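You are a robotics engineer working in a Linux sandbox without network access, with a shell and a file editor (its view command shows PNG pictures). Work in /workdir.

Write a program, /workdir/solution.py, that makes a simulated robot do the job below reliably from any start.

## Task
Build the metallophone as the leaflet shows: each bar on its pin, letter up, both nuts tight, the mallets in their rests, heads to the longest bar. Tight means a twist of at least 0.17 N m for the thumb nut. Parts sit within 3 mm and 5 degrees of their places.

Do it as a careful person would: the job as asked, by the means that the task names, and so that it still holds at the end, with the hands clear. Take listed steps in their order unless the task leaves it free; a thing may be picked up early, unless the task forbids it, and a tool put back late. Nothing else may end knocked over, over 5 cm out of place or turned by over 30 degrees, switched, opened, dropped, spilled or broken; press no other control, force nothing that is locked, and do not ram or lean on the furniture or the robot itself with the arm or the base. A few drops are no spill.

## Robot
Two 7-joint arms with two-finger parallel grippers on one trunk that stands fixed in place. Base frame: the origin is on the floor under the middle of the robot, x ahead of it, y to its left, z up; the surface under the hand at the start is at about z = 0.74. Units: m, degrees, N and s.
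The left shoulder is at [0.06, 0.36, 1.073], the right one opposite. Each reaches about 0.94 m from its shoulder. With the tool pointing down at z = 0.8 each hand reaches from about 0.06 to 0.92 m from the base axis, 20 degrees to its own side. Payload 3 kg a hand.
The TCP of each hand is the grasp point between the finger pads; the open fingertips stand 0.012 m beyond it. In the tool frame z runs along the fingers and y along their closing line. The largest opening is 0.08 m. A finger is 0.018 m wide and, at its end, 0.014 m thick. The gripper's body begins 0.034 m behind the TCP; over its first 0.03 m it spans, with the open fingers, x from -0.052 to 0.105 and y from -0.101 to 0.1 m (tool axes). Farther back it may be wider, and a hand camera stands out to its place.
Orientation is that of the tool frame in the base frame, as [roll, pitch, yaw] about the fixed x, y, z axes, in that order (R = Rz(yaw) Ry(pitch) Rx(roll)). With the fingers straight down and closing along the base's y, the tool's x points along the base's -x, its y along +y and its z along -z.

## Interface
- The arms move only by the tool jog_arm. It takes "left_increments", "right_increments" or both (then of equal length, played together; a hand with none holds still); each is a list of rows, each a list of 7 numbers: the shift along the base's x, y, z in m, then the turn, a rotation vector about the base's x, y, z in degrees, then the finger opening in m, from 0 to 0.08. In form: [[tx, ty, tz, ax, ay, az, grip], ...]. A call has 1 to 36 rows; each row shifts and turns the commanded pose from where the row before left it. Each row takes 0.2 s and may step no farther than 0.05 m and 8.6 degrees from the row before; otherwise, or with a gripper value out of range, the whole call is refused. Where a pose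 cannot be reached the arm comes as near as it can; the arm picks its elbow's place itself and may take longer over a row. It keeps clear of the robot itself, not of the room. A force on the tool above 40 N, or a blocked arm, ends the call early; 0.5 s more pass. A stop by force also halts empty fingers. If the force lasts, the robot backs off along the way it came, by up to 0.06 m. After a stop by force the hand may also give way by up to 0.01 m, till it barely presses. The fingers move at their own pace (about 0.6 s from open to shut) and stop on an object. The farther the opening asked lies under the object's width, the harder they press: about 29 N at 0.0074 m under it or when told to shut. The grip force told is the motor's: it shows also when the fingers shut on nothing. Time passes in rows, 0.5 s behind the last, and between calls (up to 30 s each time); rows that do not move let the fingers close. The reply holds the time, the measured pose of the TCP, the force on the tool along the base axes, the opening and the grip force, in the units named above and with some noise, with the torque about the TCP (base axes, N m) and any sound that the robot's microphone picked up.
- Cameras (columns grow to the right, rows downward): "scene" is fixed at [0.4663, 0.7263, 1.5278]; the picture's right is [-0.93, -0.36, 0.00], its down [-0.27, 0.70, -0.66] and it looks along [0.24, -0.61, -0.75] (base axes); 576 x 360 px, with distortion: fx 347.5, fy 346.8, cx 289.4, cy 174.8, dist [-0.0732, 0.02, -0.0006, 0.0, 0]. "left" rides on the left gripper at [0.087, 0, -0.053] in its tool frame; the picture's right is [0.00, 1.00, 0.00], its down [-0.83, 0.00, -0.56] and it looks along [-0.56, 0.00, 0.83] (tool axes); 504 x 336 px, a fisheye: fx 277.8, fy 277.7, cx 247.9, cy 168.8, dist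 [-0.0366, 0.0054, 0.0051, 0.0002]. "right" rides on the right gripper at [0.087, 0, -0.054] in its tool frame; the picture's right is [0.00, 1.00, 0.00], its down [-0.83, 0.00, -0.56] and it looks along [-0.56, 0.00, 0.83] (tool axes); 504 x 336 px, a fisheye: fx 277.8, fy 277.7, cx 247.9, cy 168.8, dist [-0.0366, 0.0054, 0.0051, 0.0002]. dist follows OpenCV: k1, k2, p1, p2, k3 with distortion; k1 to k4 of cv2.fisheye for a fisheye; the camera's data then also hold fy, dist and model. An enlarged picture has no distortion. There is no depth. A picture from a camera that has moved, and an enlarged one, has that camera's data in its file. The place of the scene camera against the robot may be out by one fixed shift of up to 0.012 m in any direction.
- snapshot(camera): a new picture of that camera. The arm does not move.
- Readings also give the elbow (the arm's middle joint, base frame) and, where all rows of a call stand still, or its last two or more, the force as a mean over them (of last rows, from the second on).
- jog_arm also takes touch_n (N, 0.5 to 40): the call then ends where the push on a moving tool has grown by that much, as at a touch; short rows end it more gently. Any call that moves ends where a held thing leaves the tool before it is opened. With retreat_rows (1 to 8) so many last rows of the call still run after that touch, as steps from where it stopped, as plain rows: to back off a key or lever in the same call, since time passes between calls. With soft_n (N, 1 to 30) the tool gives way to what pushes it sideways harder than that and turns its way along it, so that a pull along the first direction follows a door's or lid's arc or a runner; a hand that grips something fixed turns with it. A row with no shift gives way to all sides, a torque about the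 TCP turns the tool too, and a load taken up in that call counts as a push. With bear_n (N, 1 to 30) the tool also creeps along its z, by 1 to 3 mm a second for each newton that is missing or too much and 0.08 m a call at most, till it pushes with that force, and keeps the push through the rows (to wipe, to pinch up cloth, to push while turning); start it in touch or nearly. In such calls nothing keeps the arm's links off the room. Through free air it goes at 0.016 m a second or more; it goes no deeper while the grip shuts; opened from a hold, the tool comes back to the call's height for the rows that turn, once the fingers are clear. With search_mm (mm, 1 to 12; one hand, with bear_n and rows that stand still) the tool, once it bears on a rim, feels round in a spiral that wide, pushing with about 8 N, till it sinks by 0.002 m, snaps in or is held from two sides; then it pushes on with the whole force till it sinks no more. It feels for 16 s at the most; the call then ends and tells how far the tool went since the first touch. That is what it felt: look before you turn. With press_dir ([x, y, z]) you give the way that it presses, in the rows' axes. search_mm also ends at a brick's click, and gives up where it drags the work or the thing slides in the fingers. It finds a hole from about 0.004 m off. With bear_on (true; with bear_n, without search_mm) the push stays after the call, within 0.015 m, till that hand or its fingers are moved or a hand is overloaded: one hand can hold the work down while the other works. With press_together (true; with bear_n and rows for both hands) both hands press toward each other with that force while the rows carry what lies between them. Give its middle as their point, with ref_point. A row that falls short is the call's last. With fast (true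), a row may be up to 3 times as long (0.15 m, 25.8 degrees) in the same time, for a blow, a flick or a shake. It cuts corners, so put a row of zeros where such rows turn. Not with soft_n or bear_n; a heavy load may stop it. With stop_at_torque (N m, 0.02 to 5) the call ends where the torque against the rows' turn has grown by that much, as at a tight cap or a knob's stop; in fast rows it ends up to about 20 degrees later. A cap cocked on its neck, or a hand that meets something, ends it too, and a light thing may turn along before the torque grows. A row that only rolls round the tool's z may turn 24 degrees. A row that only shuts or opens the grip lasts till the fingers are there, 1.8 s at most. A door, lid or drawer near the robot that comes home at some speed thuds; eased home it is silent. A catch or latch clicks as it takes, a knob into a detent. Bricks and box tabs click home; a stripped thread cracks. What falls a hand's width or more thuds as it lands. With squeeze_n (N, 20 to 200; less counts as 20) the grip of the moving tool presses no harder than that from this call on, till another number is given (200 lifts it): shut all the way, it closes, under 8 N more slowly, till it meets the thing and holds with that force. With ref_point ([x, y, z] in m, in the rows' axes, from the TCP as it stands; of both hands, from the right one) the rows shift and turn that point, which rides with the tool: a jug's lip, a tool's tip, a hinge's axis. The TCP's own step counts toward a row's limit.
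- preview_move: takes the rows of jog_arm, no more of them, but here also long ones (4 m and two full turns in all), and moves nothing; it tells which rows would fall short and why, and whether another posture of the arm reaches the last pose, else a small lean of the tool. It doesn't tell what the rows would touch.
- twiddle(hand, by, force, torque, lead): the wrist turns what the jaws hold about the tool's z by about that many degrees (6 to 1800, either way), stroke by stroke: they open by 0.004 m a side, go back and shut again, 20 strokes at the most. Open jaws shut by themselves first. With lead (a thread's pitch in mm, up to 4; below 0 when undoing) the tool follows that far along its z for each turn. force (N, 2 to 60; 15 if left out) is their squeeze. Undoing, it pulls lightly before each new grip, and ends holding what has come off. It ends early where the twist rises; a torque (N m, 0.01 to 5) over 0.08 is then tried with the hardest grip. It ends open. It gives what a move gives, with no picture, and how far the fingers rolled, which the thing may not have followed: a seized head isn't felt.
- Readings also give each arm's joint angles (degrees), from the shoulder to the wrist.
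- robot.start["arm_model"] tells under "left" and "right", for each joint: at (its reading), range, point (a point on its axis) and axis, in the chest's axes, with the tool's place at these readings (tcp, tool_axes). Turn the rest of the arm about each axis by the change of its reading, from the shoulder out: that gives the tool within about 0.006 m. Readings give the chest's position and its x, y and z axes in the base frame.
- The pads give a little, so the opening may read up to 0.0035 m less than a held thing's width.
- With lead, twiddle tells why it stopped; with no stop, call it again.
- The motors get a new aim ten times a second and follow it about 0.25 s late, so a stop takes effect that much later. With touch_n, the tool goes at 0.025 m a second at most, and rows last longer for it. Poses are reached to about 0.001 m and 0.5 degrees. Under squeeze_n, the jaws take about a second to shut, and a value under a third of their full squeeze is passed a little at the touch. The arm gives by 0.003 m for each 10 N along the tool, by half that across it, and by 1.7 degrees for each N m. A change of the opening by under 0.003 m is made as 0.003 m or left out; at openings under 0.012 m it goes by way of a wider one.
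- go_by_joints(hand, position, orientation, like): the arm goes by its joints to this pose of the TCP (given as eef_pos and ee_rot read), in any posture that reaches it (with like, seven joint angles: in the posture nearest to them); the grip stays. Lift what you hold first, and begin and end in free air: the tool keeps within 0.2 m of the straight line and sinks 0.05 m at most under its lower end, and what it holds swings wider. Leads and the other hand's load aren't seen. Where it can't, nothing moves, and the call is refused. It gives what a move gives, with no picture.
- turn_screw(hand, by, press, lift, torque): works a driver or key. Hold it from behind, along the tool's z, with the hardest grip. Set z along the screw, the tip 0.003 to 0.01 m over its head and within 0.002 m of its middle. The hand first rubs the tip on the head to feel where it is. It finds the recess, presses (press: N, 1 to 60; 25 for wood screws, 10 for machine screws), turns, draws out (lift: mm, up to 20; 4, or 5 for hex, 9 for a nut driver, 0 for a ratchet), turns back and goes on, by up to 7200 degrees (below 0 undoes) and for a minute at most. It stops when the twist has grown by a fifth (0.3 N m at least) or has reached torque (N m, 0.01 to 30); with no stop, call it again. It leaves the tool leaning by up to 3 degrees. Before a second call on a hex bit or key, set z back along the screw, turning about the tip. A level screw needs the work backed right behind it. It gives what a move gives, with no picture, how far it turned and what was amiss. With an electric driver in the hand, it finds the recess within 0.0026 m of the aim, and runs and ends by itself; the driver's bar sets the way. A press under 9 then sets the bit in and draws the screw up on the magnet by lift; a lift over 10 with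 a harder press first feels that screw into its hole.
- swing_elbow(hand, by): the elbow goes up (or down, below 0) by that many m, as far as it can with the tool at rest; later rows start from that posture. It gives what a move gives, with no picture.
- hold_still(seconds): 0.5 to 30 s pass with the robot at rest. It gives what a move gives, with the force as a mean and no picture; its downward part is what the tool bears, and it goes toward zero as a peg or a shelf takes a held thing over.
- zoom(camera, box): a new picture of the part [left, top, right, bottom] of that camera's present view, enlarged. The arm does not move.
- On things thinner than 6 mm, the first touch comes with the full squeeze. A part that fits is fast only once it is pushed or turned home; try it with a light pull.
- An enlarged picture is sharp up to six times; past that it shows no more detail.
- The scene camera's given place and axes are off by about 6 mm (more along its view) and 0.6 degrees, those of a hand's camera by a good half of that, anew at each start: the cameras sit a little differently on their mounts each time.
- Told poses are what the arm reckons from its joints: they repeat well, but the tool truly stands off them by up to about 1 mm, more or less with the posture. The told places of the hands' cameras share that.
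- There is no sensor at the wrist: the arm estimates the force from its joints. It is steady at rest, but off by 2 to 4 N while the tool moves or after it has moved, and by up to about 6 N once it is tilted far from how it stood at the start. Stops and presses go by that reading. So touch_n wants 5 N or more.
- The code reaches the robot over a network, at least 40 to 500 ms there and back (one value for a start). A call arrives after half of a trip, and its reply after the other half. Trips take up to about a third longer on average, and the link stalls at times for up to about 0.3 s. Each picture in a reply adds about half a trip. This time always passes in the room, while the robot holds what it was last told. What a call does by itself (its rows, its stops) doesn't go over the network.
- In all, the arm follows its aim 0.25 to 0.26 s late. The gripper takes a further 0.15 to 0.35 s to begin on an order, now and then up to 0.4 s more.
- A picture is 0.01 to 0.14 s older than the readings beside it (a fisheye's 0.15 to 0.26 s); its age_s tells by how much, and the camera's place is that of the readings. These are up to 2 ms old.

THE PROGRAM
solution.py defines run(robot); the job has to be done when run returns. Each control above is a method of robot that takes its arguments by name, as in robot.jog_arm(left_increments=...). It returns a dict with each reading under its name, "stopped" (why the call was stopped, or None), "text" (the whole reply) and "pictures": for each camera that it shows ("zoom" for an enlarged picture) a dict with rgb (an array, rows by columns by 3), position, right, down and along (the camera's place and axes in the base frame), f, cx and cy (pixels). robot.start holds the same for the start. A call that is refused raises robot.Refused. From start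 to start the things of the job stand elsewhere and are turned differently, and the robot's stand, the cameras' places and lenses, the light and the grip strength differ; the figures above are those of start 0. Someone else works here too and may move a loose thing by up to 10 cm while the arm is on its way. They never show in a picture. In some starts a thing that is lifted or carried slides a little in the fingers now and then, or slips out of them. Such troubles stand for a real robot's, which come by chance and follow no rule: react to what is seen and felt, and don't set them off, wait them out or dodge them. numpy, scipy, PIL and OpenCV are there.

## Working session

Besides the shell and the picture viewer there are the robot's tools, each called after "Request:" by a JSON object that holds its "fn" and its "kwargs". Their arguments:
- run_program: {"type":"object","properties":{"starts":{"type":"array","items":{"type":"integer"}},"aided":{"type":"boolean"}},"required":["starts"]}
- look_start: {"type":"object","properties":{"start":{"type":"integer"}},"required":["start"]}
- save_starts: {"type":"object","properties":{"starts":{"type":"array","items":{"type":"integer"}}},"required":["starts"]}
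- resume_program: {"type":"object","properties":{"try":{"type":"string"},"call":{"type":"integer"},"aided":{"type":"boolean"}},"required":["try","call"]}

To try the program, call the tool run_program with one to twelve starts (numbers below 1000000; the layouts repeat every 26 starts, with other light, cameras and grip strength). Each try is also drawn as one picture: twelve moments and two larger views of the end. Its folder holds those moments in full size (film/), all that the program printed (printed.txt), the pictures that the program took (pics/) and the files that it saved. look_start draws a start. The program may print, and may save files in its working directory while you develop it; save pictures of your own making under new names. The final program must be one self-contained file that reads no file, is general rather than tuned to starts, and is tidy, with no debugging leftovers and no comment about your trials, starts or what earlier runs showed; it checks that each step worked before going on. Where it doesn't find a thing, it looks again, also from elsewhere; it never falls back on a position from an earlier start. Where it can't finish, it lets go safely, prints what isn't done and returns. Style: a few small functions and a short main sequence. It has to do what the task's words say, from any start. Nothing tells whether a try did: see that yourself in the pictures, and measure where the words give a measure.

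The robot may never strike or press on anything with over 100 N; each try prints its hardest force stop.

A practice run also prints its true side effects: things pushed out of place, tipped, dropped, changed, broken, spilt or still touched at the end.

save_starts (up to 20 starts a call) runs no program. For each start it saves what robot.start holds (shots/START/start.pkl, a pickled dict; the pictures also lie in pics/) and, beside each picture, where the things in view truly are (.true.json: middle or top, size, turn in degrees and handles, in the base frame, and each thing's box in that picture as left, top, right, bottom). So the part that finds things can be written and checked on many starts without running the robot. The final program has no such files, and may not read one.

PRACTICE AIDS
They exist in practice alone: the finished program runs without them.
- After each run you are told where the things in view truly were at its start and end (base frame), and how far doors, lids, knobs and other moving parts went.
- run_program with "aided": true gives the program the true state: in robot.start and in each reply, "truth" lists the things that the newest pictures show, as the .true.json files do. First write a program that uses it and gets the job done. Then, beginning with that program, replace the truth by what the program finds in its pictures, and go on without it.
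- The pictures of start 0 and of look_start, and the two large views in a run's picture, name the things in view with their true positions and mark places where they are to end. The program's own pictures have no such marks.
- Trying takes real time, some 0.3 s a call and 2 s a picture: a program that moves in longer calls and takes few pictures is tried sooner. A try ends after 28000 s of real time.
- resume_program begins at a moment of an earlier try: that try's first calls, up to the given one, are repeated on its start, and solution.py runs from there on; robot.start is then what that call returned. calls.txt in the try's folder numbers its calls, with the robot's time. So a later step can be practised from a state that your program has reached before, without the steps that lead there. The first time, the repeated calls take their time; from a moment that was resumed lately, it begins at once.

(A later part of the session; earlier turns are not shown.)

```bash
cd /workdir && sh mk.sh && wc -l src/*.py solution.py && cat mk.sh && cat src/g_job.py
```

```text
    80 src/a_geom.py
   106 src/b_model.py
   126 src/c_parts.py
   211 src/d_view.py
   150 src/e_arm.py
   244 src/f_find.py
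   380 src/g_job.py
    74 src/z_dev.py
  1371 solution.py
  2742 total
cd /workdir; cat src/[a-z]_*.py > solution.py; python3 -m pyflakes solution.py 2>/dev/null; python3 -c "import ast;ast.parse(open('solution.py').read())"


# ---------------------------------------------------------------- choosing a grasp

PLAY = 0.0055   # how much wider than a part the fingers come down, and open to let go
LONG = ("rail", "strip")    # these go over both studs
DROPS = dict(nut=0.0058, mallet=0.004)  # how far over its seat a nut's thread takes, and a rest's notch takes over


def crowding(T, opening, boxes):
    """How many points of a hand at T lie inside the boxes."""
    points = []
    for box, half in hand_boxes(T, opening):
        grid = np.meshgrid(*[np.linspace(-h, h, 2 + int(h / 0.004)) for h in half[:2]], [-half[2], 0.003 - half[2], 0])
        points.append(apply(box, np.stack(grid, -1).reshape(-1, 3)))
    points = np.vstack(points)
    return sum(np.all(np.abs(apply(inv(box), points)) < half, 1).sum() for box, half in boxes
               if np.linalg.norm(box[:3, 3] - T[:3, 3]) < np.linalg.norm(half) + 0.15)


def lowest_release(part, T, boxes):
    """How far over T the hand has to stay for its fingers to clear the boxes, shut and open."""
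    for drop in np.linspace(0.013, 0, 27):
        if any(crowding(raised(T, drop - 0.001), part.width + more, boxes) for more in (0, PLAY)):
            break
    return drop


def grasps(part):
    """Ways to hold the part, as (cost, the hand's pose in the part's axes)."""
    line = pose_mm(0, WALL_Y, yaw=WALL_YAW) if part.kind == "frame" else np.eye(4)
    turns, leans = (part.turns, (0,)) if part.kind == "nut" else ((0, 180), (0, 12, 22, 30, -12, -22))
    for (i, x), (j, tips), turn, lean in product(enumerate(part.holds), enumerate(part.tips), turns, leans):
        z = tips + 12 * np.cos(np.radians(lean)) + 7 * abs(np.sin(np.radians(lean)))
        cost = 14 * i + (abs(x) - part.holds[0]) ** 2 / 60 + 50 * j + max(lean, -1.5 * lean)
        cost += 60 * (part.kind in ("bar", "mallet") and turn != 0)     # the camera is to see the hole, or the head
        yield cost, line @ pose_mm(x, 0, z, yaw=turn, pitch=-lean)


def choose(bench, part, goals, failed=()):
    """The best (arm, grasp, goal) among the goals (cost, pose); hand poses that have failed come last."""
    here, options = settled(part.pose), []
    for arm, (cost, grasp) in product(bench.arms, grasps(part)):
        start = here @ grasp
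        if arm.reaches(start) and arm.reaches(raised(start, 0.06)):
            cost += 100 * sum(np.linalg.norm(gap(start, T) / spread(8, 20)) < 1 for T in failed)
            cost += 30 * abs(start[1, 1]) * (part.kind == "nut")        # along a tray there is more room than across it
            for extra, goal in goals:
                if arm.reaches(goal @ grasp):
                    (a, wrist_a), (b, wrist_b) = arm.heading(start), arm.heading(goal @ grasp)
                    options.append((cost + extra + abs(a - b) / 20 + max(wrist_a, wrist_b) / 50, arm, grasp, goal))
    if not options:
        raise Unfinished(f"the {part.name} is out of reach")
    floor = np.clip(here[2, 3] - 0.004 * (part.kind == "mallet"), TABLE - 0.002, TABLE + 0.0055)
    boxes = bench.solids(but=part) + bench.surroundings + [(pose((0.8, 0, floor - 0.5)), np.array([1, 1, 0.5]))]
    best = (np.inf,)
    for cost, arm, grasp, goal in sorted(options, key=lambda option: option[0]):
        if cost >= best[0]:
            break
        hits = crowding(here @ grasp, part.width + PLAY, boxes) + crowding(raised(goal @ grasp, 0.0125), part.width, boxes)
        best = min(best, (cost + 150 * np.log1p(hits), arm, grasp, goal), key=lambda option: option[0])
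    log("choose", part.name, round(best[0]), best[1].side, best[2], best[3], best[1].joints)  #dev
    return best[1:]


# ---------------------------------------------------------------- handling a part

def focus(part, T, hand):
    """Where to look closely: at the part, between the fingers and the camera."""
    return T[:3, 3] if part.kind == "nut" else apply(hand, (0.04, 0, hand[:3, 2] @ (T - hand)[:3, 3]))


def pick(bench, arm, part, grasp):
    """Looks at the part while coming down and grips it; gives its pose in the hand."""
    views = look_over(bench, arm, part, part.sights, 0.08)
    bench.use(arm)
    expected = settled(part.pose)
    for height, arm.opening, reaches in ((0.07, WIDE, (6, 20)), (0.028, part.width + 0.03, (2, 6))):
        hand = settled(part.pose) @ grasp
        arm.travel(raised(hand, height))
        latest = arm.look(focus(part, part.pose, hand), 0.12)
        views += latest
        if not (measure(bench, part, views, reaches, more=other_ways(part))
                and support(part.model, part.pose, latest, bench.solids(but=part)) > part.sure - 0.1):
            raise Mishap("it isn't where it was", part)
        if np.degrees(np.linalg.norm(gap(expected, part.pose)[3:])) > 12:
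            raise Mishap("it lies otherwise than it seemed")
    hand = settled(part.pose) @ grasp
    arm.grip(part.width + PLAY)
    arm.feel(hand, 0.005)
    if arm.at[2, 3] > hand[2, 3] + 0.001:
        log("blocked", (gap(hand, arm.at) / spread(1, 1)).round(1), arm.force)  #dev
        if (inv(settled(part.pose)) @ arm.at)[2, 3] > (part.tips[-1] + 14) * MM:
            raise Mishap("the fingers met something", part)
        arm.move(raised(hand, arm.at[2, 3] + 0.001 - hand[2, 3]))
    arm.grip(0)
    log("gripped", arm.width, inv(arm.at) @ part.pose, (gap(hand, arm.at) / spread(1, 1)).round(1), arm.force)  #dev
    check_grip(arm, part)
    held, planned = inv(arm.at) @ part.pose, inv(grasp)
    return pose((held - planned)[:3, 3] * (1, 0, 1)) @ planned


def check_grip(arm, part):
    if abs(arm.width - part.width) > 0.004:
        raise Mishap("it isn't in the fingers", part)


def check_hold(bench, arm, part, held):
    """Looks at the held part; gives its pose in the hand and the pictures."""
    check_grip(arm, part)
    part.pose = arm.at @ held
    views = arm.look(focus(part, part.pose, arm.at), 0.12)
    if not measure(bench, part, views, (2, 6, 14), HELD):
        raise Mishap("it has moved in the fingers", part)
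    log("held", inv(arm.at) @ part.pose)  #dev
    return inv(arm.at) @ part.pose, views


def anchor(bench, part, views):
    """The frame's pose as far as this part goes: bars go by the pin rail, and nuts by their stud."""
    if not measure(bench, bench.frame, views):
        raise Mishap("the frame isn't where it was", bench.frame)
    frame, rail = bench.frame.pose, bench.rail
    if part.kind == "bar" and measure(bench, rail, views, [1.4], [CLOSE]):
        return rail.pose @ inv(rail.seat)
    if part.kind == "nut":
        return find_stud(bench, part, views) @ inv(part.seat)
    return frame


def miss(part, goal):
    """How far off, sideways, the part would come down where it matters."""
    xs = {"rail": (-STUD_X, STUD_X), "strip": (-STUD_X, STUD_X), "mallet": (-50, 85), "nut": (0,)}.get(part.kind, (0, 35))
    points = np.outer(xs, (MM, 0, 0))
    return np.linalg.norm((apply(part.pose, points) - apply(goal, points))[:, :2], axis=1).max()


def comes_free(arm):
    """Lifts a nut and moves it to both sides; tells whether what lies beside it stays behind."""
    spots = apply(arm.at, np.dstack([*np.mgrid[16:46, -25:26], np.full((30, 51), -12)]) * MM)
    views, lifted = arm.look(), raised(arm.aim, 0.022)
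    arm.move(lifted, 0.01)
    for aside in (-9, 9):
        arm.move(lifted @ pose_mm(0, aside), 0.01)
        views += arm.look()
    before, *after = [views[0].read(view.tints[..., 0] - view.tints[..., 1], spots) for view in views]
    log("comes_free", np.array([np.abs(hues - before).mean() for hues in after] + [before.std()]) * 100)  #dev
    return max(np.abs(hues - before).mean() for hues in after) > 0.6 * before.std() - 0.04


def carry(arm, part, goal):
    start = arm.aim
    if part.kind != "nut":
        arm.move(raised(start, 0.02), 0.01)
    elif not comes_free(arm):
        set_down(arm, part, start)
        raise Unfinished("a thumb nut is stuck fast to its tray")
    check_grip(arm, part)
    if not arm.travel(goal):
        raise Mishap("the hand didn't get there", part)


def line_up(bench, arm, part, held, place):
    """Brings the held part over its seat by eye; gives its pose in the hand and the seat's pose."""
    for attempt in range(5):
        held, views = check_hold(bench, arm, part, held)
        goal = anchor(bench, part, views) @ place
        log("align", round(miss(part, goal) * 1000, 2), (gap(goal, part.pose) / spread(1, 1)).round(2))  #dev
        if attempt and miss(part, goal) < (0.6 + 0.15 * attempt) * MM:
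            break
        if attempt:
            arm.move(raised(arm.aim, 0.006))
        arm.move(raised(goal @ inv(held), part.hover))
    return held, goal


def insert(bench, arm, part, held, place):
    """Lowers the held part onto its seat, or as near over it as the fingers can go.

    The eye is least sure along its line of sight, so further attempts aim a little nearer and farther.
    """
    for attempt, nearer in enumerate((0, 1.3, -1.3, 0)):
        held, goal = line_up(bench, arm, part, held, place)
        hand = goal @ inv(held) @ pose_mm(nearer)
        arm.move(raised(hand, part.hover))
        drop = max(DROPS.get(part.kind, 0), lowest_release(part, hand, bench.solids(but=part)))
        if part.kind in LONG:
            arm.stir(raised(hand, 0.07 - place[2, 3]), (2 + 0.7 * attempt) * MM)
        if part.kind not in LONG or arm.at[2, 3] < hand[2, 3] + 0.073 - place[2, 3]:
            arm.feel(raised(hand, drop))
        after, _ = check_hold(bench, arm, part, held)
        log("lowered", round(drop * 1000, 1), (gap(goal, part.pose) / spread(1, 1)).round(2), arm.force)  #dev
        if part.pose[2, 3] < goal[2, 3] + drop + 0.003 and tilt_of(inv(held) @ after) < 3:
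            return
        held = after
        arm.move(raised(hand, part.hover + 0.012), 0.005)
    raise Mishap("it won't go onto its seat", part)


def set_down(arm, part, hand):
    """Lowers the held part till it stands, with the hand at about this pose."""
    arm.travel(raised(hand, 0.02))
    arm.feel(hand)
    let_go(arm, part)


def let_go(arm, part):
    arm.grip(part.width + PLAY)
    arm.move(raised(arm.aim, 0.035), 0.01)


def in_place(bench, part):
    """Whether the part lies on its seat; if so it goes with the frame from now on."""
    seat = bench.frame.pose @ part.seat
    part.pose = min((part.pose @ pose(yaw=turn) for turn in part.turns), key=lambda T: np.linalg.norm(gap(seat, T)[3:]))
    off = gap(seat, part.pose) / spread(1, 1)
    log("offset", part.name, off.round(2))  #dev
    angle = np.abs(off[3:5] if part.kind == "nut" else off[4:]).max()
    aside, above = dict(mallet=(1.8, 3), nut=(5, 8), strip=(5, 6)).get(part.kind, (5, 4))   # on pins and studs, a miss is a gross one
    part.seated = np.hypot(*off[:2]) < aside and -7 < off[2] < above and angle < 4
    return part.seated


def recover(bench, arm, part, origin, mishap):
    """Puts back what the hand still holds, and looks for what has gone astray."""
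    log("MISHAP", part.name, mishap)  #dev
    if arm.opening == 0 and arm.width > 0.003:
        part.pose = origin[0]
        arm.move(raised(arm.aim, 0.02), 0.01)
        set_down(arm, part, origin[1])
    else:
        arm.move(raised(arm.aim, 0.04), 0.01)
    if mishap.lost:
        locate(bench, arm, mishap.lost)


# ---------------------------------------------------------------- the job

def bring_frame_near(bench):
    """Sets the frame between the trays, studs to the back, where both hands reach it."""
    frame = bench.frame
    if frame.pose is None:
        locate(bench, bench.arms[0], frame)
    ys = np.array([p.pose[1, 3] for p in bench.bars if p.pose is not None])
    goal = pose((0.68, (ys[ys > frame.pose[1, 3]].min() + ys[ys < frame.pose[1, 3]].max()) / 2, TABLE), -90)
    for _ in range(5):
        if np.linalg.norm(gap(goal, frame.pose) / spread(12, 4)) < 1:
            return
        arm, grasp, _ = choose(bench, frame, [(0, goal)])
        origin = frame.pose, frame.pose @ grasp
        try:
            hand = goal @ inv(pick(bench, arm, frame, grasp))
            arm.move(raised(arm.aim, 0.032), 0.01)
            check_grip(arm, frame)
            arm.move(raised(hand, 0.032), 0.02)
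            check_grip(arm, frame)
            arm.move(hand, 0.004, touch_n=16)
            let_go(arm, frame)
            frame.pose = goal
            inspect(bench, arm, frame)
        except Mishap as mishap:
            recover(bench, arm, frame, origin, mishap)


def install(bench, part):
    """Brings a part onto its seat, by way of its rest where it has to change hands.

    Nothing stops a mallet lengthwise, so a hand that has missed that way aims off by as much the next time.
    """
    failed, aim_off = [], dict.fromkeys(bench.arms, 0.0)
    for _ in range(10):
        if part.pose is None:
            locate(bench, bench.arms[0], part)
        frame = bench.frame.pose
        places = [(0, part.seat)] + [(45, part.rest)] * int(np.linalg.norm((frame @ part.rest - part.pose)[:2, 3]) > 0.03)
        arm, grasp, goal = choose(bench, part, [(cost, frame @ T @ pose(yaw=turn)) for cost, T in places for turn in part.turns], failed)
        place, origin = inv(frame) @ goal, (part.pose, settled(part.pose) @ grasp)
        try:
            held = pick(bench, arm, part, grasp)
            origin = part.pose, arm.at
            if np.allclose(place[:3, 3], part.seat[:3, 3]):
                carry(arm, part, raised(goal @ inv(held), part.hover + (0.04 if part.kind in LONG else 0.014)))
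                insert(bench, arm, part, held, place @ pose((aim_off[arm], 0, 0)))
                if part.kind == "nut":
                    arm.twiddle(900)
                let_go(arm, part)
            else:
                carry(arm, part, raised(goal @ inv(held), 0.03))
                set_down(arm, part, goal @ inv(check_hold(bench, arm, part, held)[0]))
            part.pose = bench.frame.pose @ place
            inspect(bench, arm, part)
            if in_place(bench, part):
                return
            if part.kind == "mallet":
                aim_off[arm] -= 0.7 * np.clip(gap(bench.frame.pose @ part.seat, part.pose)[0], -3 * MM, 3 * MM)
        except Mishap as mishap:
            failed.append(origin[1])
            recover(bench, arm, part, origin, mishap)
    raise Unfinished(f"the {part.name} isn't in its place")


def stands_twist(arm, nut):
    """Turns the nut on by small steps in the hardest grip, till the readings show it tight or its corners force the fingers apart."""
    arm.grip(nut.width + PLAY)
    idle = np.mean([arm.turn(-1) for _ in range(8)])
    arm.grip(0)
    twists, widths = [0.0] * 4, []
    for _ in range(24):
        twists.append(arm.turn(-2) - idle)
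        widths.append(arm.width)
        if np.mean(twists[-4:]) > TWIST or arm.width > min(widths) + 0.0007:
            log("idle", round(idle, 2))  #dev
            log("twists", np.array(twists[4:]), [round(w * 1000, 1) for w in widths])  #dev
            return True
    log("twists NOT", np.array(twists[4:]), [round(w * 1000, 1) for w in widths])  #dev
    return False


def tighten(bench, nut):
    """Runs a nut that is on its thread down onto the strip; one that doesn't look quite down has to stand the twist twice."""
    stood = 0
    for _ in range(6):
        arm = min(bench.arms, key=lambda a: np.linalg.norm(a.shoulder - nut.pose[:3, 3]))
        bench.use(arm).opening = nut.width + 2 * PLAY
        hand = pose((*nut.pose[:2, 3], (bench.frame.pose @ nut.seat)[2, 3] + 0.018), arm.easy_yaw(nut.pose) + 20)
        arm.travel(raised(hand, 0.02))
        arm.feel(hand)
        if not arm.twiddle(1080):
            arm.move(raised(hand, -0.002))
            arm.twiddle(900)
        arm.move(raised(hand, -0.002))
        stood = stood + 1 if stands_twist(arm, nut) else 0
        let_go(arm, nut)
        inspect(bench, arm, nut)
        if not in_place(bench, nut):
            install(bench, nut)
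        elif stood > (gap(bench.frame.pose @ nut.seat, nut.pose)[2] > 0.002):
            return
    raise Unfinished("a thumb nut isn't tight")


def fit_all(bench, parts):
    """Installs the parts in their order, and looks them over again, as one may have upset another."""
    for _ in range(3):
        for part in parts:
            if not part.seated:
                install(bench, part)
        for part in parts[:-1]:
            inspect(bench, bench.arms[0], part)
            in_place(bench, part)
        if all(part.seated for part in parts):
            return
    raise Unfinished("parts keep coming out of place")


def clear_hands(bench):
    for arm in bench.arms:
        if arm.opening == 0:
            arm.feel(raised(arm.aim, TABLE + 0.012 - arm.aim[2, 3]))
            arm.grip(arm.width + PLAY)
            arm.move(raised(arm.aim, 0.035), 0.01)
        arm.park()


def run(robot):
    bench = Bench(robot)
    try:
        survey(bench)
        bring_frame_near(bench)
        install(bench, bench.rail)
        fit_all(bench, bench.bars)
        install(bench, bench.strip)
        for nut in bench.nuts:
            install(bench, nut)
            tighten(bench, nut)
        fit_all(bench, bench.mallets)
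        print("The metallophone is built.")
    except (Unfinished, robot.Refused) as reason:
        print(f"Not done: {reason}. Not in place:", ", ".join(part.name for part in bench.parts if not part.seated) or "nothing")
    clear_hands(bench)
```

```bash
cd /workdir && cat src/e_arm.py && cat src/f_find.py
```

```text
# ---------------------------------------------------------------- the arms

FLIP = pose(roll=180)   # from the tool's axes to the hand's: x toward the camera, z away from the fingertips
WIDE = 0.08
TRAVEL = TABLE + 0.13   # the height of the TCP on its way
TWIST = 0.28            # N m; what the nuts are tightened to, with room for the error of the reading


def hand_boxes(T, opening):
    """Fingers, body and camera of a hand at T."""
    m = Model()
    for side in (-1, 1):
        m.solid((0, side * (opening / MM / 2 + 7), -2), (18, 14, 20))
        m.solid((0, side * (opening / MM / 2 + 14), 21), (22, 26, 26))
    m.solid((0, 0, 66), (66, 204, 64))
    m.solid((-35, 0, 72), (34, 40, 56))
    m.solid((85, 0, 66), (56, 60, 64))
    return m.solids(T)


class Arm:
    def __init__(self, robot, side):
        self.robot, self.side, self.sign = robot, side, 1 if side == "left" else -1
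        self.shoulder = np.array([0.06, 0.36 * self.sign, robot.start["chest position"][2]])
        self.home = pose((0.66, 0.55 * self.sign, 1.02), 180)
        self.note(robot.start)
        self.aim, self.opening, self.camera = self.at, WIDE, Camera()
        self.lens = robot.start["pictures"][side]
        self.lens_place = inv(self.at) @ told_pose(self.lens)

    def note(self, reply):
        roll, pitch, yaw = reply[self.side + "_ee_rot"]
        self.at = pose(reply[self.side + "_eef_pos"], yaw, pitch, roll) @ FLIP
        self.width, self.twist = reply[self.side + "_width"], reply[self.side + "_torque"][2]
        self.joints = reply[self.side + "_joint angles"]
        self.force = np.array(reply[self.side + "_contact_force"])  #dev
        return reply

    def easy_yaw(self, T):
        """The hand's yaw at T that leaves the wrist's joint in the middle of its range."""
        out = T[:3, 3] - self.shoulder
        return np.degrees(np.arctan2(out[1], out[0])) + 180 - 45 * self.sign

    def heading(self, T):
        """The hand's yaw, counted so that the wrist's joint never passes its stop; and how far that joint is turned."""
        middle = self.easy_yaw(T)
        turn = wrap(np.degrees(np.arctan2(-T[0, 1], T[1, 1])) - middle)
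        return middle + turn, abs(turn)

    def reaches(self, T):
        flange = T[:3, 3] + 0.207 * T[:3, 2] - self.shoulder
        up = flange @ T[:3, 2]
        out = np.linalg.norm(flange - up * T[:3, 2]) - 0.088
        return 0.25 < np.hypot(out, up) < 0.708 and self.heading(T)[1] < 156

    def jog(self, poses, **options):
        """Runs through the poses, a row for each; tells whether nothing stopped the hand.

        The robot takes steps only, so `aim` keeps count of them and is drawn toward the readings.
        """
        for first in range(0, len(poses), 36):
            rows = []
            for T in poses[first:first + 36]:
                shift = np.round(T[:3, 3] - self.aim[:3, 3], 4)
                turn = Rotation.from_matrix(T[:3, :3] @ self.aim[:3, :3].T).as_rotvec(degrees=True)
                rows.append([*map(float, shift), *map(float, turn), float(self.opening)])
                self.aim = pose(self.aim[:3, 3] + shift - T[:3, 3]) @ T
            reply = self.note(self.robot.jog_arm(**{self.side + "_increments": rows}, **options))
            if reply["stopped"] or "out of reach" in reply["text"]:
                self.aim = self.at
                return False
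            self.aim = self.aim @ twist(gap(self.aim, self.at) / 4)
        return True

    def move(self, goal, step=0.035, **options):
        """Straight to the goal, easing in and out, in steps of at most `step`."""
        ends = (self.aim, goal)
        yaws = [self.heading(T)[0] for T in ends]
        leans = [gap(pose(T[:3, 3], yaw), T)[3:] for T, yaw in zip(ends, yaws)]
        way, turn = goal[:3, 3] - self.aim[:3, 3], yaws[1] - yaws[0]
        angle = abs(turn) + np.degrees(np.linalg.norm(leans[1] - leans[0]))
        count = int(1.3 * max(np.linalg.norm(way) / step, angle / 8)) + 1
        even = np.arange(1, count + 1) / count
        poses = [pose(self.aim[:3, 3] + s * way, yaws[0] + s * turn) @ twist(np.r_[0, 0, 0, leans[0] + s * (leans[1] - leans[0])])
                 for s in even - 0.3 * np.sin(2 * np.pi * even) / (2 * np.pi)]
        return self.jog(poses + [goal], **options)

    def feel(self, goal, step=0.003):
        """Slowly to the goal; stops at a touch."""
        return self.move(goal, step, touch_n=8)

    def stir(self, goal, radius):
        """Down to the goal along a tight spiral, which shakes a hole off any ledge that it meets."""
        count = int(8 * (self.aim[2, 3] - goal[2, 3]) / 0.0015) + 8
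        steps = np.arange(1, count + 1)
        radii = radius * np.minimum(np.minimum(steps, count - steps) / 6, 1)
        shifts = np.c_[radii * np.cos(steps * np.pi / 4), radii * np.sin(steps * np.pi / 4),
                       (self.aim[2, 3] - goal[2, 3]) * (1 - steps / count)]
        return self.jog([pose(shift) @ goal for shift in shifts], touch_n=16)

    def travel(self, goal, height=TRAVEL):
        """Up, across and down to the goal."""
        if np.linalg.norm(gap(self.aim, goal) / spread(25, 8)) > 1:
            for T in (self.aim, goal):
                if T[2, 3] < height - 0.005 and not self.move(raised(T, height - T[2, 3])):
                    return False
        return self.move(goal)

    def park(self):
        if np.linalg.norm((self.aim - self.home)[:3, 3]) > 0.02:
            self.travel(self.home)

    def unwind(self):
        """Takes up the first posture again once the upper arm has crept round, which would bring the shoulder to its stop."""
        if abs(self.joints[2]) > 55:
            log("UNWIND", self.side, self.joints)  #dev
            self.park()
            with suppress(self.robot.Refused):
                self.note(self.robot.go_by_joints(hand=self.side, position=self.home[:3, 3].tolist(), orientation=[180, 0, 180],
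                                                  like=self.robot.start[self.side + "_joint angles"]))
                self.aim = self.at

    def grip(self, opening):
        self.opening = float(np.clip(opening, 0, WIDE))
        self.jog([self.aim])

    def turn(self, degrees):
        """Turns the hand about its own axis; gives the twist that it then reads."""
        self.jog([self.aim @ pose(yaw=degrees)])
        return self.twist

    def twiddle(self, degrees):
        """Runs a nut down, and ends open; tells whether the twist stopped it."""
        reply = self.note(self.robot.twiddle(hand=self.side, by=degrees, lead=1.0, torque=TWIST))
        self.aim, self.opening = self.at, self.width
        return bool(reply["stopped"])

    def look(self, point=None, size=0.0, wide=True):
        """A whole picture, and an enlarged one that is about `size` across at the point."""
        hand = hand_boxes(self.at, self.width)[:5]
        pictures = [self.robot.snapshot(camera=self.side)["pictures"][self.side]] if wide else []
        if point is not None:
            T = self.at @ self.lens_place
            half = np.clip(self.lens["f"] * size / 2 / np.linalg.norm(point - T[:3, 3]), 42, 150)
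            middle = np.clip(project(self.lens, T, point), half, np.array(self.lens["rgb"].shape[1::-1]) - half)
            box = [int(v) for v in (*(middle - half), *(middle + half))]
            pictures.append(self.robot.zoom(camera=self.side, box=box)["pictures"]["zoom"])
        return [View(picture, self.camera, hand) for picture in pictures]


# ---------------------------------------------------------------- finding things

LOOSE = spread(8, (3, 3, 5))                    # how far a lying part may be from its guess
LEVEL = spread((5, 5, 1), (0.03, 0.03, 2))      # the frame stands flat on the table
CLOSE = spread((1, 1, 0.1), (0.03, 0.03, 0.15))  # for the last bit of a fit
HELD = [spread((0.5, 0.5, 3), (0.5, 1, 0.5)), spread((2, 1, 6), (1, 4, 1)), spread((8, 2, 8), (3, 12, 3))]
LIFTS = (0, 22, 44)                             # mm; a lost part may lie on a tray, on the frame or on the bars


class Mishap(Exception):
    """A step went wrong in a way that another attempt may mend; `lost` has to be looked for first."""

    def __init__(self, reason, lost=None):
        super().__init__(reason)
        self.lost = lost


class Unfinished(Exception):
    """A step can't be done."""


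class Bench:
    """The arms, the frame and the parts."""

    def __init__(self, robot):
        self.arms = [Arm(robot, "left"), Arm(robot, "right")]
        self.frame, self.parts = Part("frame", draw_frame(), 14, (22,), (0, -19, 19)), list_parts()
        self.rail, self.bars, self.strip = self.parts[0], self.parts[1:9], self.parts[9]
        self.nuts, self.mallets, self.surroundings = self.parts[10:12], self.parts[12:], []

    def use(self, arm):
        """Gets an arm with an empty hand ready, and sends the other one out of its way."""
        for other in self.arms:
            if other is not arm:
                other.park()
        arm.unwind()
        return arm

    def model(self, part):
        """The frame's own edges are faint, so it is drawn with all that sits on it."""
        if part is not self.frame:
            return part.model
        whole = draw_frame()
        for other in self.parts:
            if other.seated:
                whole.join(other.model, other.seat)
        return whole

    def solids(self, but=None):
        things = [p for p in [self.frame] + self.parts if p is not but and p.pose is not None]
        return [box for p in things for box in p.model.solids(p.pose)]

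    def over_frame(self, T):
        return self.frame.pose is not None and np.all(np.abs(inv(self.frame.pose) @ T)[:2, 3] < (0.2, 0.125))

    def note(self, part, T):
        """Takes down a part's pose; what sits on the frame goes with it."""
        if part is self.frame and part.pose is not None:
            for other in self.parts:
                if other.seated:
                    other.pose = T @ inv(part.pose) @ other.pose
        part.pose = T


def best_fit(model, starts, views, hiders):
    """The fit that the views bear out best, and its support, from starts (guess, slack, reach); the first have a small lead."""
    fits = [fit([(model, guess, slack)], views, reach, hiders)[0] for guess, slack, reach in starts]
    supports = np.array([support(model, T, views, hiders) for T in fits])
    best = np.argmax(supports - 0.06 * np.linspace(0, 1, len(fits)))
    return fits[best], supports[best]


def other_ways(part):
    """More starts for a fit: a long part may lie farther along its line, and a nut may lean on a rim, whichever way."""
    if part.kind != "nut":
        return [(part.pose @ pose_mm(x), LOOSE, 6) for x in (-10, 10, -20, 20) if part.kind != "frame"]
    middle = pose(apply(part.pose, (0, 0, 6.5 * MM)), yaw_of(part.pose))
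    return [(middle @ pose(yaw=way, pitch=22) @ pose_mm(z=-6.5, yaw=-way), spread(8, (8, 8, 5)), 9) for way in range(0, 360, 45)]


def measure(bench, part, views, reaches=(2, 4, 9), slacks=(LOOSE,) * 3, more=()):
    """Fits the part to the views, where it may be out by one of `reaches`; tells whether they show it."""
    hiders = bench.solids(but=part)
    if part is bench.frame:
        guess = pose((*part.pose[:2, 3], TABLE), yaw_of(part.pose))
        loose = [box for p in bench.parts if p.pose is not None and not p.seated for box in p.model.solids(p.pose)]
        T, sure = best_fit(bench.model(part), [(guess, LEVEL, reach) for reach in reaches], views, loose)
        T = fit([(part.model, T, CLOSE)], views, 1.4, hiders)[0]
    else:
        T, sure = best_fit(part.model, [*((part.pose, *start) for start in zip(slacks, reaches)), *more], views, hiders)
    dbg_fit(part, views, T, part.pose, sure, hiders)  #dev
    if sure > part.sure:
        bench.note(part, T)
    return sure > part.sure


def find_stud(bench, nut, views):
    """The nut's seat by the tip of its stud."""
    seat = bench.frame.pose @ nut.seat
    starts = [(seat @ pose_mm(x, y), spread((1.5, 1.5, 0.05), 0.01), 1.4) for x, y in product((0, -1.7, 1.7, -3.4, 3.4), repeat=2)]
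    T, sure = best_fit(draw_stud(), starts, views, nut.model.solids(nut.pose))
    log("stud", round(sure, 2), gap(seat, T)[:3] * 1000, T)  #dev
    return T if sure > 0.6 else seat


def lettering(bar, T, view):
    """How far the colours where the bar's letter belongs stand out from those of its plain middle."""
    end = -BARS[bar.name.split()[0]] / 2
    letter, plain = (view.read(view.rgb, apply(T, np.dstack([*np.mgrid[x - 5:x + 5, -6:7], np.full((10, 13), 6)]) * MM))
                     for x in (end + 15, end + 42))
    return np.linalg.norm(letter - np.median(plain, (0, 1)), axis=2).mean() / np.linalg.norm(np.median(plain, (0, 1)))


def candidates(bench, part, views, low=(0.5, -0.65), high=(1.0, 0.78), lifts=(0,)):
    """Where the part may lie in the views, about one of `lifts` (mm) higher than on a tray: (merit, pose), the best first."""
    yaws = np.arange(0, 360 if part.kind == "mallet" else 180, {"nut": 180, "bar": 4}.get(part.kind, 1.5))
    heights = [TABLE] if part is bench.frame else TABLE + (np.array(lifts) + {"nut": 5, "mallet": 16}.get(part.kind, 11)) * MM
    slack = LEVEL * (2, 2, 3, 1, 1, 2) if part is bench.frame else spread((10, 10, 5), (2, 2, 5)) * len(lifts)
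    twins = [p.pose for p in bench.parts if p.name == part.name and p is not part and p.pose is not None]
    model, found = bench.model(part), []
    for score, guess in [hit for z in heights for hit in search(model, views, low, high, z, yaws, 8) if hit[0] > 0.08]:
        if guess[2, 3] > heights[0] and not bench.over_frame(guess):
            continue
        view = max(views, key=lambda v: v.shows(guess[:3, 3], 30) + unit(v.eye - guess[:3, 3])[2])
        for turn in (0, 180) if part is bench.frame else (0,):
            T = fit([(model, guess @ pose(yaw=turn), slack)], [view], 9)[0]
            merit = support(model, T, [view]) + min(score, 0.4)
            if part.kind == "bar":
                T = max((T, T @ pose(yaw=180)), key=lambda way: lettering(part, way, view))
            if all(np.linalg.norm((T - twin)[:3, 3]) > 0.018 for twin in twins):
                found.append((merit, T))
    return sorted(found, key=lambda hit: -hit[0])


def recognise(bench, part, views, **where):
    """Searches the views for the part; tells whether they show it."""
    merit, T = (candidates(bench, part, views, **where) + [(0, None)])[0]
    log("recognise", part.name, round(merit, 2), T, dbg_err(part, T) if merit else "")  #dev
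    if merit > part.sure + 0.15:
        bench.note(part, T)
    return merit > part.sure + 0.15


def overview(bench, x=0.63):
    """Pictures of the whole table from above."""
    views = []
    for arm, ys in zip(bench.arms, ((0.48, 0.26, 0.05), (-0.36, -0.14))):
        bench.use(arm).grip(WIDE)
        for y in ys:
            arm.travel(pose((x, y, TABLE + 0.29), 180))
            views += arm.look()
    return views


def calibrate(bench, arm):
    """Learns how the hand's camera sits, from close looks at the nearest bars from four sides."""
    bars = [p for p in bench.bars if p.pose is not None]
    bars = sorted(bars, key=lambda p: np.linalg.norm(p.pose[:3, 3] - arm.shoulder))[:4]
    if not bars:
        return False
    middle, views = pose(bars[0].pose[:3, 3]), []
    straight = arm.heading(middle)[0] - wrap(arm.heading(middle)[0] - 180 + 45 * arm.sign)
    for turn, lean in ((-120, 0), (-40, -22), (60, 0), (130, -22)):
        bench.use(arm).travel(middle @ pose(yaw=straight + turn, pitch=lean) @ pose_mm(z=110))
        views += arm.look(middle[:3, 3], 0.15)
    for reach in (9, 2):
        poses = fit([(p.model, settled(p.pose), spread(8, (0.2, 0.2, 3))) for p in bars], views, reach, camera=arm.camera)
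        for bar, T in zip(bars, poses):
            bar.pose = T
    log("calibrate", arm.side, (gap(np.eye(4), arm.camera.mount) / spread(1, 1)).round(2), [round(support(bars[0].model, bars[0].pose, [v]), 2) for v in views], *[p.pose for p in bars])  #dev
    return all(support(bars[0].model, bars[0].pose, [view]) > bars[0].sure for view in views[::2])


def survey(bench):
    """Calibrates both cameras and finds everything; the room beside the far ends of the trays counts as taken."""
    todo = list(bench.arms)
    for _ in range(3):
        views = overview(bench)
        for arm in bench.arms:
            arm.camera.balance([view for view in views if view.camera is arm.camera])
        for bar in bench.bars:
            recognise(bench, bar, views)
        todo = [arm for arm in todo if not calibrate(bench, arm)]
        if not todo:
            break
    else:
        raise Unfinished("the cameras could not be calibrated")
    for part in [bench.frame] + bench.parts:
        recognise(bench, part, views)
    for a, b in (bench.nuts, bench.mallets):
        if a.pose is not None and b.pose is not None and a.pose[1, 3] < b.pose[1, 3]:
            a.pose, b.pose = b.pose, a.pose
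    ys = [part.pose[1, 3] for part in bench.parts if part.pose is not None]
    bench.surroundings = [(pose((1.3, y, TABLE)), np.array([0.49, 0.5, 0.15])) for y in (min(ys) - 0.535, max(ys) + 0.535)]


def look_at(bench, arm, point, height, size, across=(0, 0, 0)):
    """Takes pictures of a point from the nearest place that shows it well, looking square to `across`."""
    places = [pose((*point[:2], max(point[2] + height, TRAVEL)), yaw) @ pose_mm(back)
              for yaw in range(0, 360, 15) for back in np.array((0, 40, 80, 130)) + (height - 0.1) * 500]
    options = [(3000 * np.linalg.norm((T[:3, 3] - point)[:2]) + 250 * abs(T[:3, 0] @ across) + 300 * (a is not arm)
                + abs(a.heading(T)[0] - a.heading(a.aim)[0]), i, a) for i, T in enumerate(places) for a in bench.arms if a.reaches(T)]
    if not options:
        return []
    _, i, arm = min(options, key=lambda option: option[0])
    bench.use(arm).opening = WIDE
    arm.travel(places[i])
    return arm.look(point, size)


def look_over(bench, arm, part, places, size):
    """Close looks at places along a part; at a mallet from the side, which shows best where it ends."""
    across = part.pose[:3, 0] * (part.kind == "mallet")
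    return [view for x in places for view in look_at(bench, arm, apply(part.pose, (x * MM, 0, 0)), 0.1, size, across)]


def look_round(bench, arm, part, T):
    """Searches for the part round T, from above; tells whether it is there."""
    views = look_at(bench, arm, np.r_[T[:2, 3], TABLE], 0.26, 0.3)
    return bool(views) and recognise(bench, part, views[:1], low=T[:2, 3] - 0.14, high=T[:2, 3] + 0.14, lifts=LIFTS)


def locate(bench, arm, part):
    """Looks for a part that isn't where it was: round that place first, then all over the table."""
    if part.pose is not None and look_round(bench, arm, part, part.pose):
        return
    for x in (0.63, 0.72, 0.55):
        if any(look_round(bench, arm, part, T) for _, T in candidates(bench, part, overview(bench, x), lifts=LIFTS)[:3]):
            return
    raise Unfinished(f"the {part.name} is nowhere to be seen")


def inspect(bench, arm, part):
    """Looks closely where a part has come to lie."""
    for _ in range(4):
        views = look_over(bench, arm, part, (0, *part.sights), 0.12)
        if views and part is not bench.frame:
            measure(bench, bench.frame, views)
        if views and measure(bench, part, views):
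            return
        locate(bench, arm, part)
    raise Unfinished(f"the {part.name} can't be made out")
```

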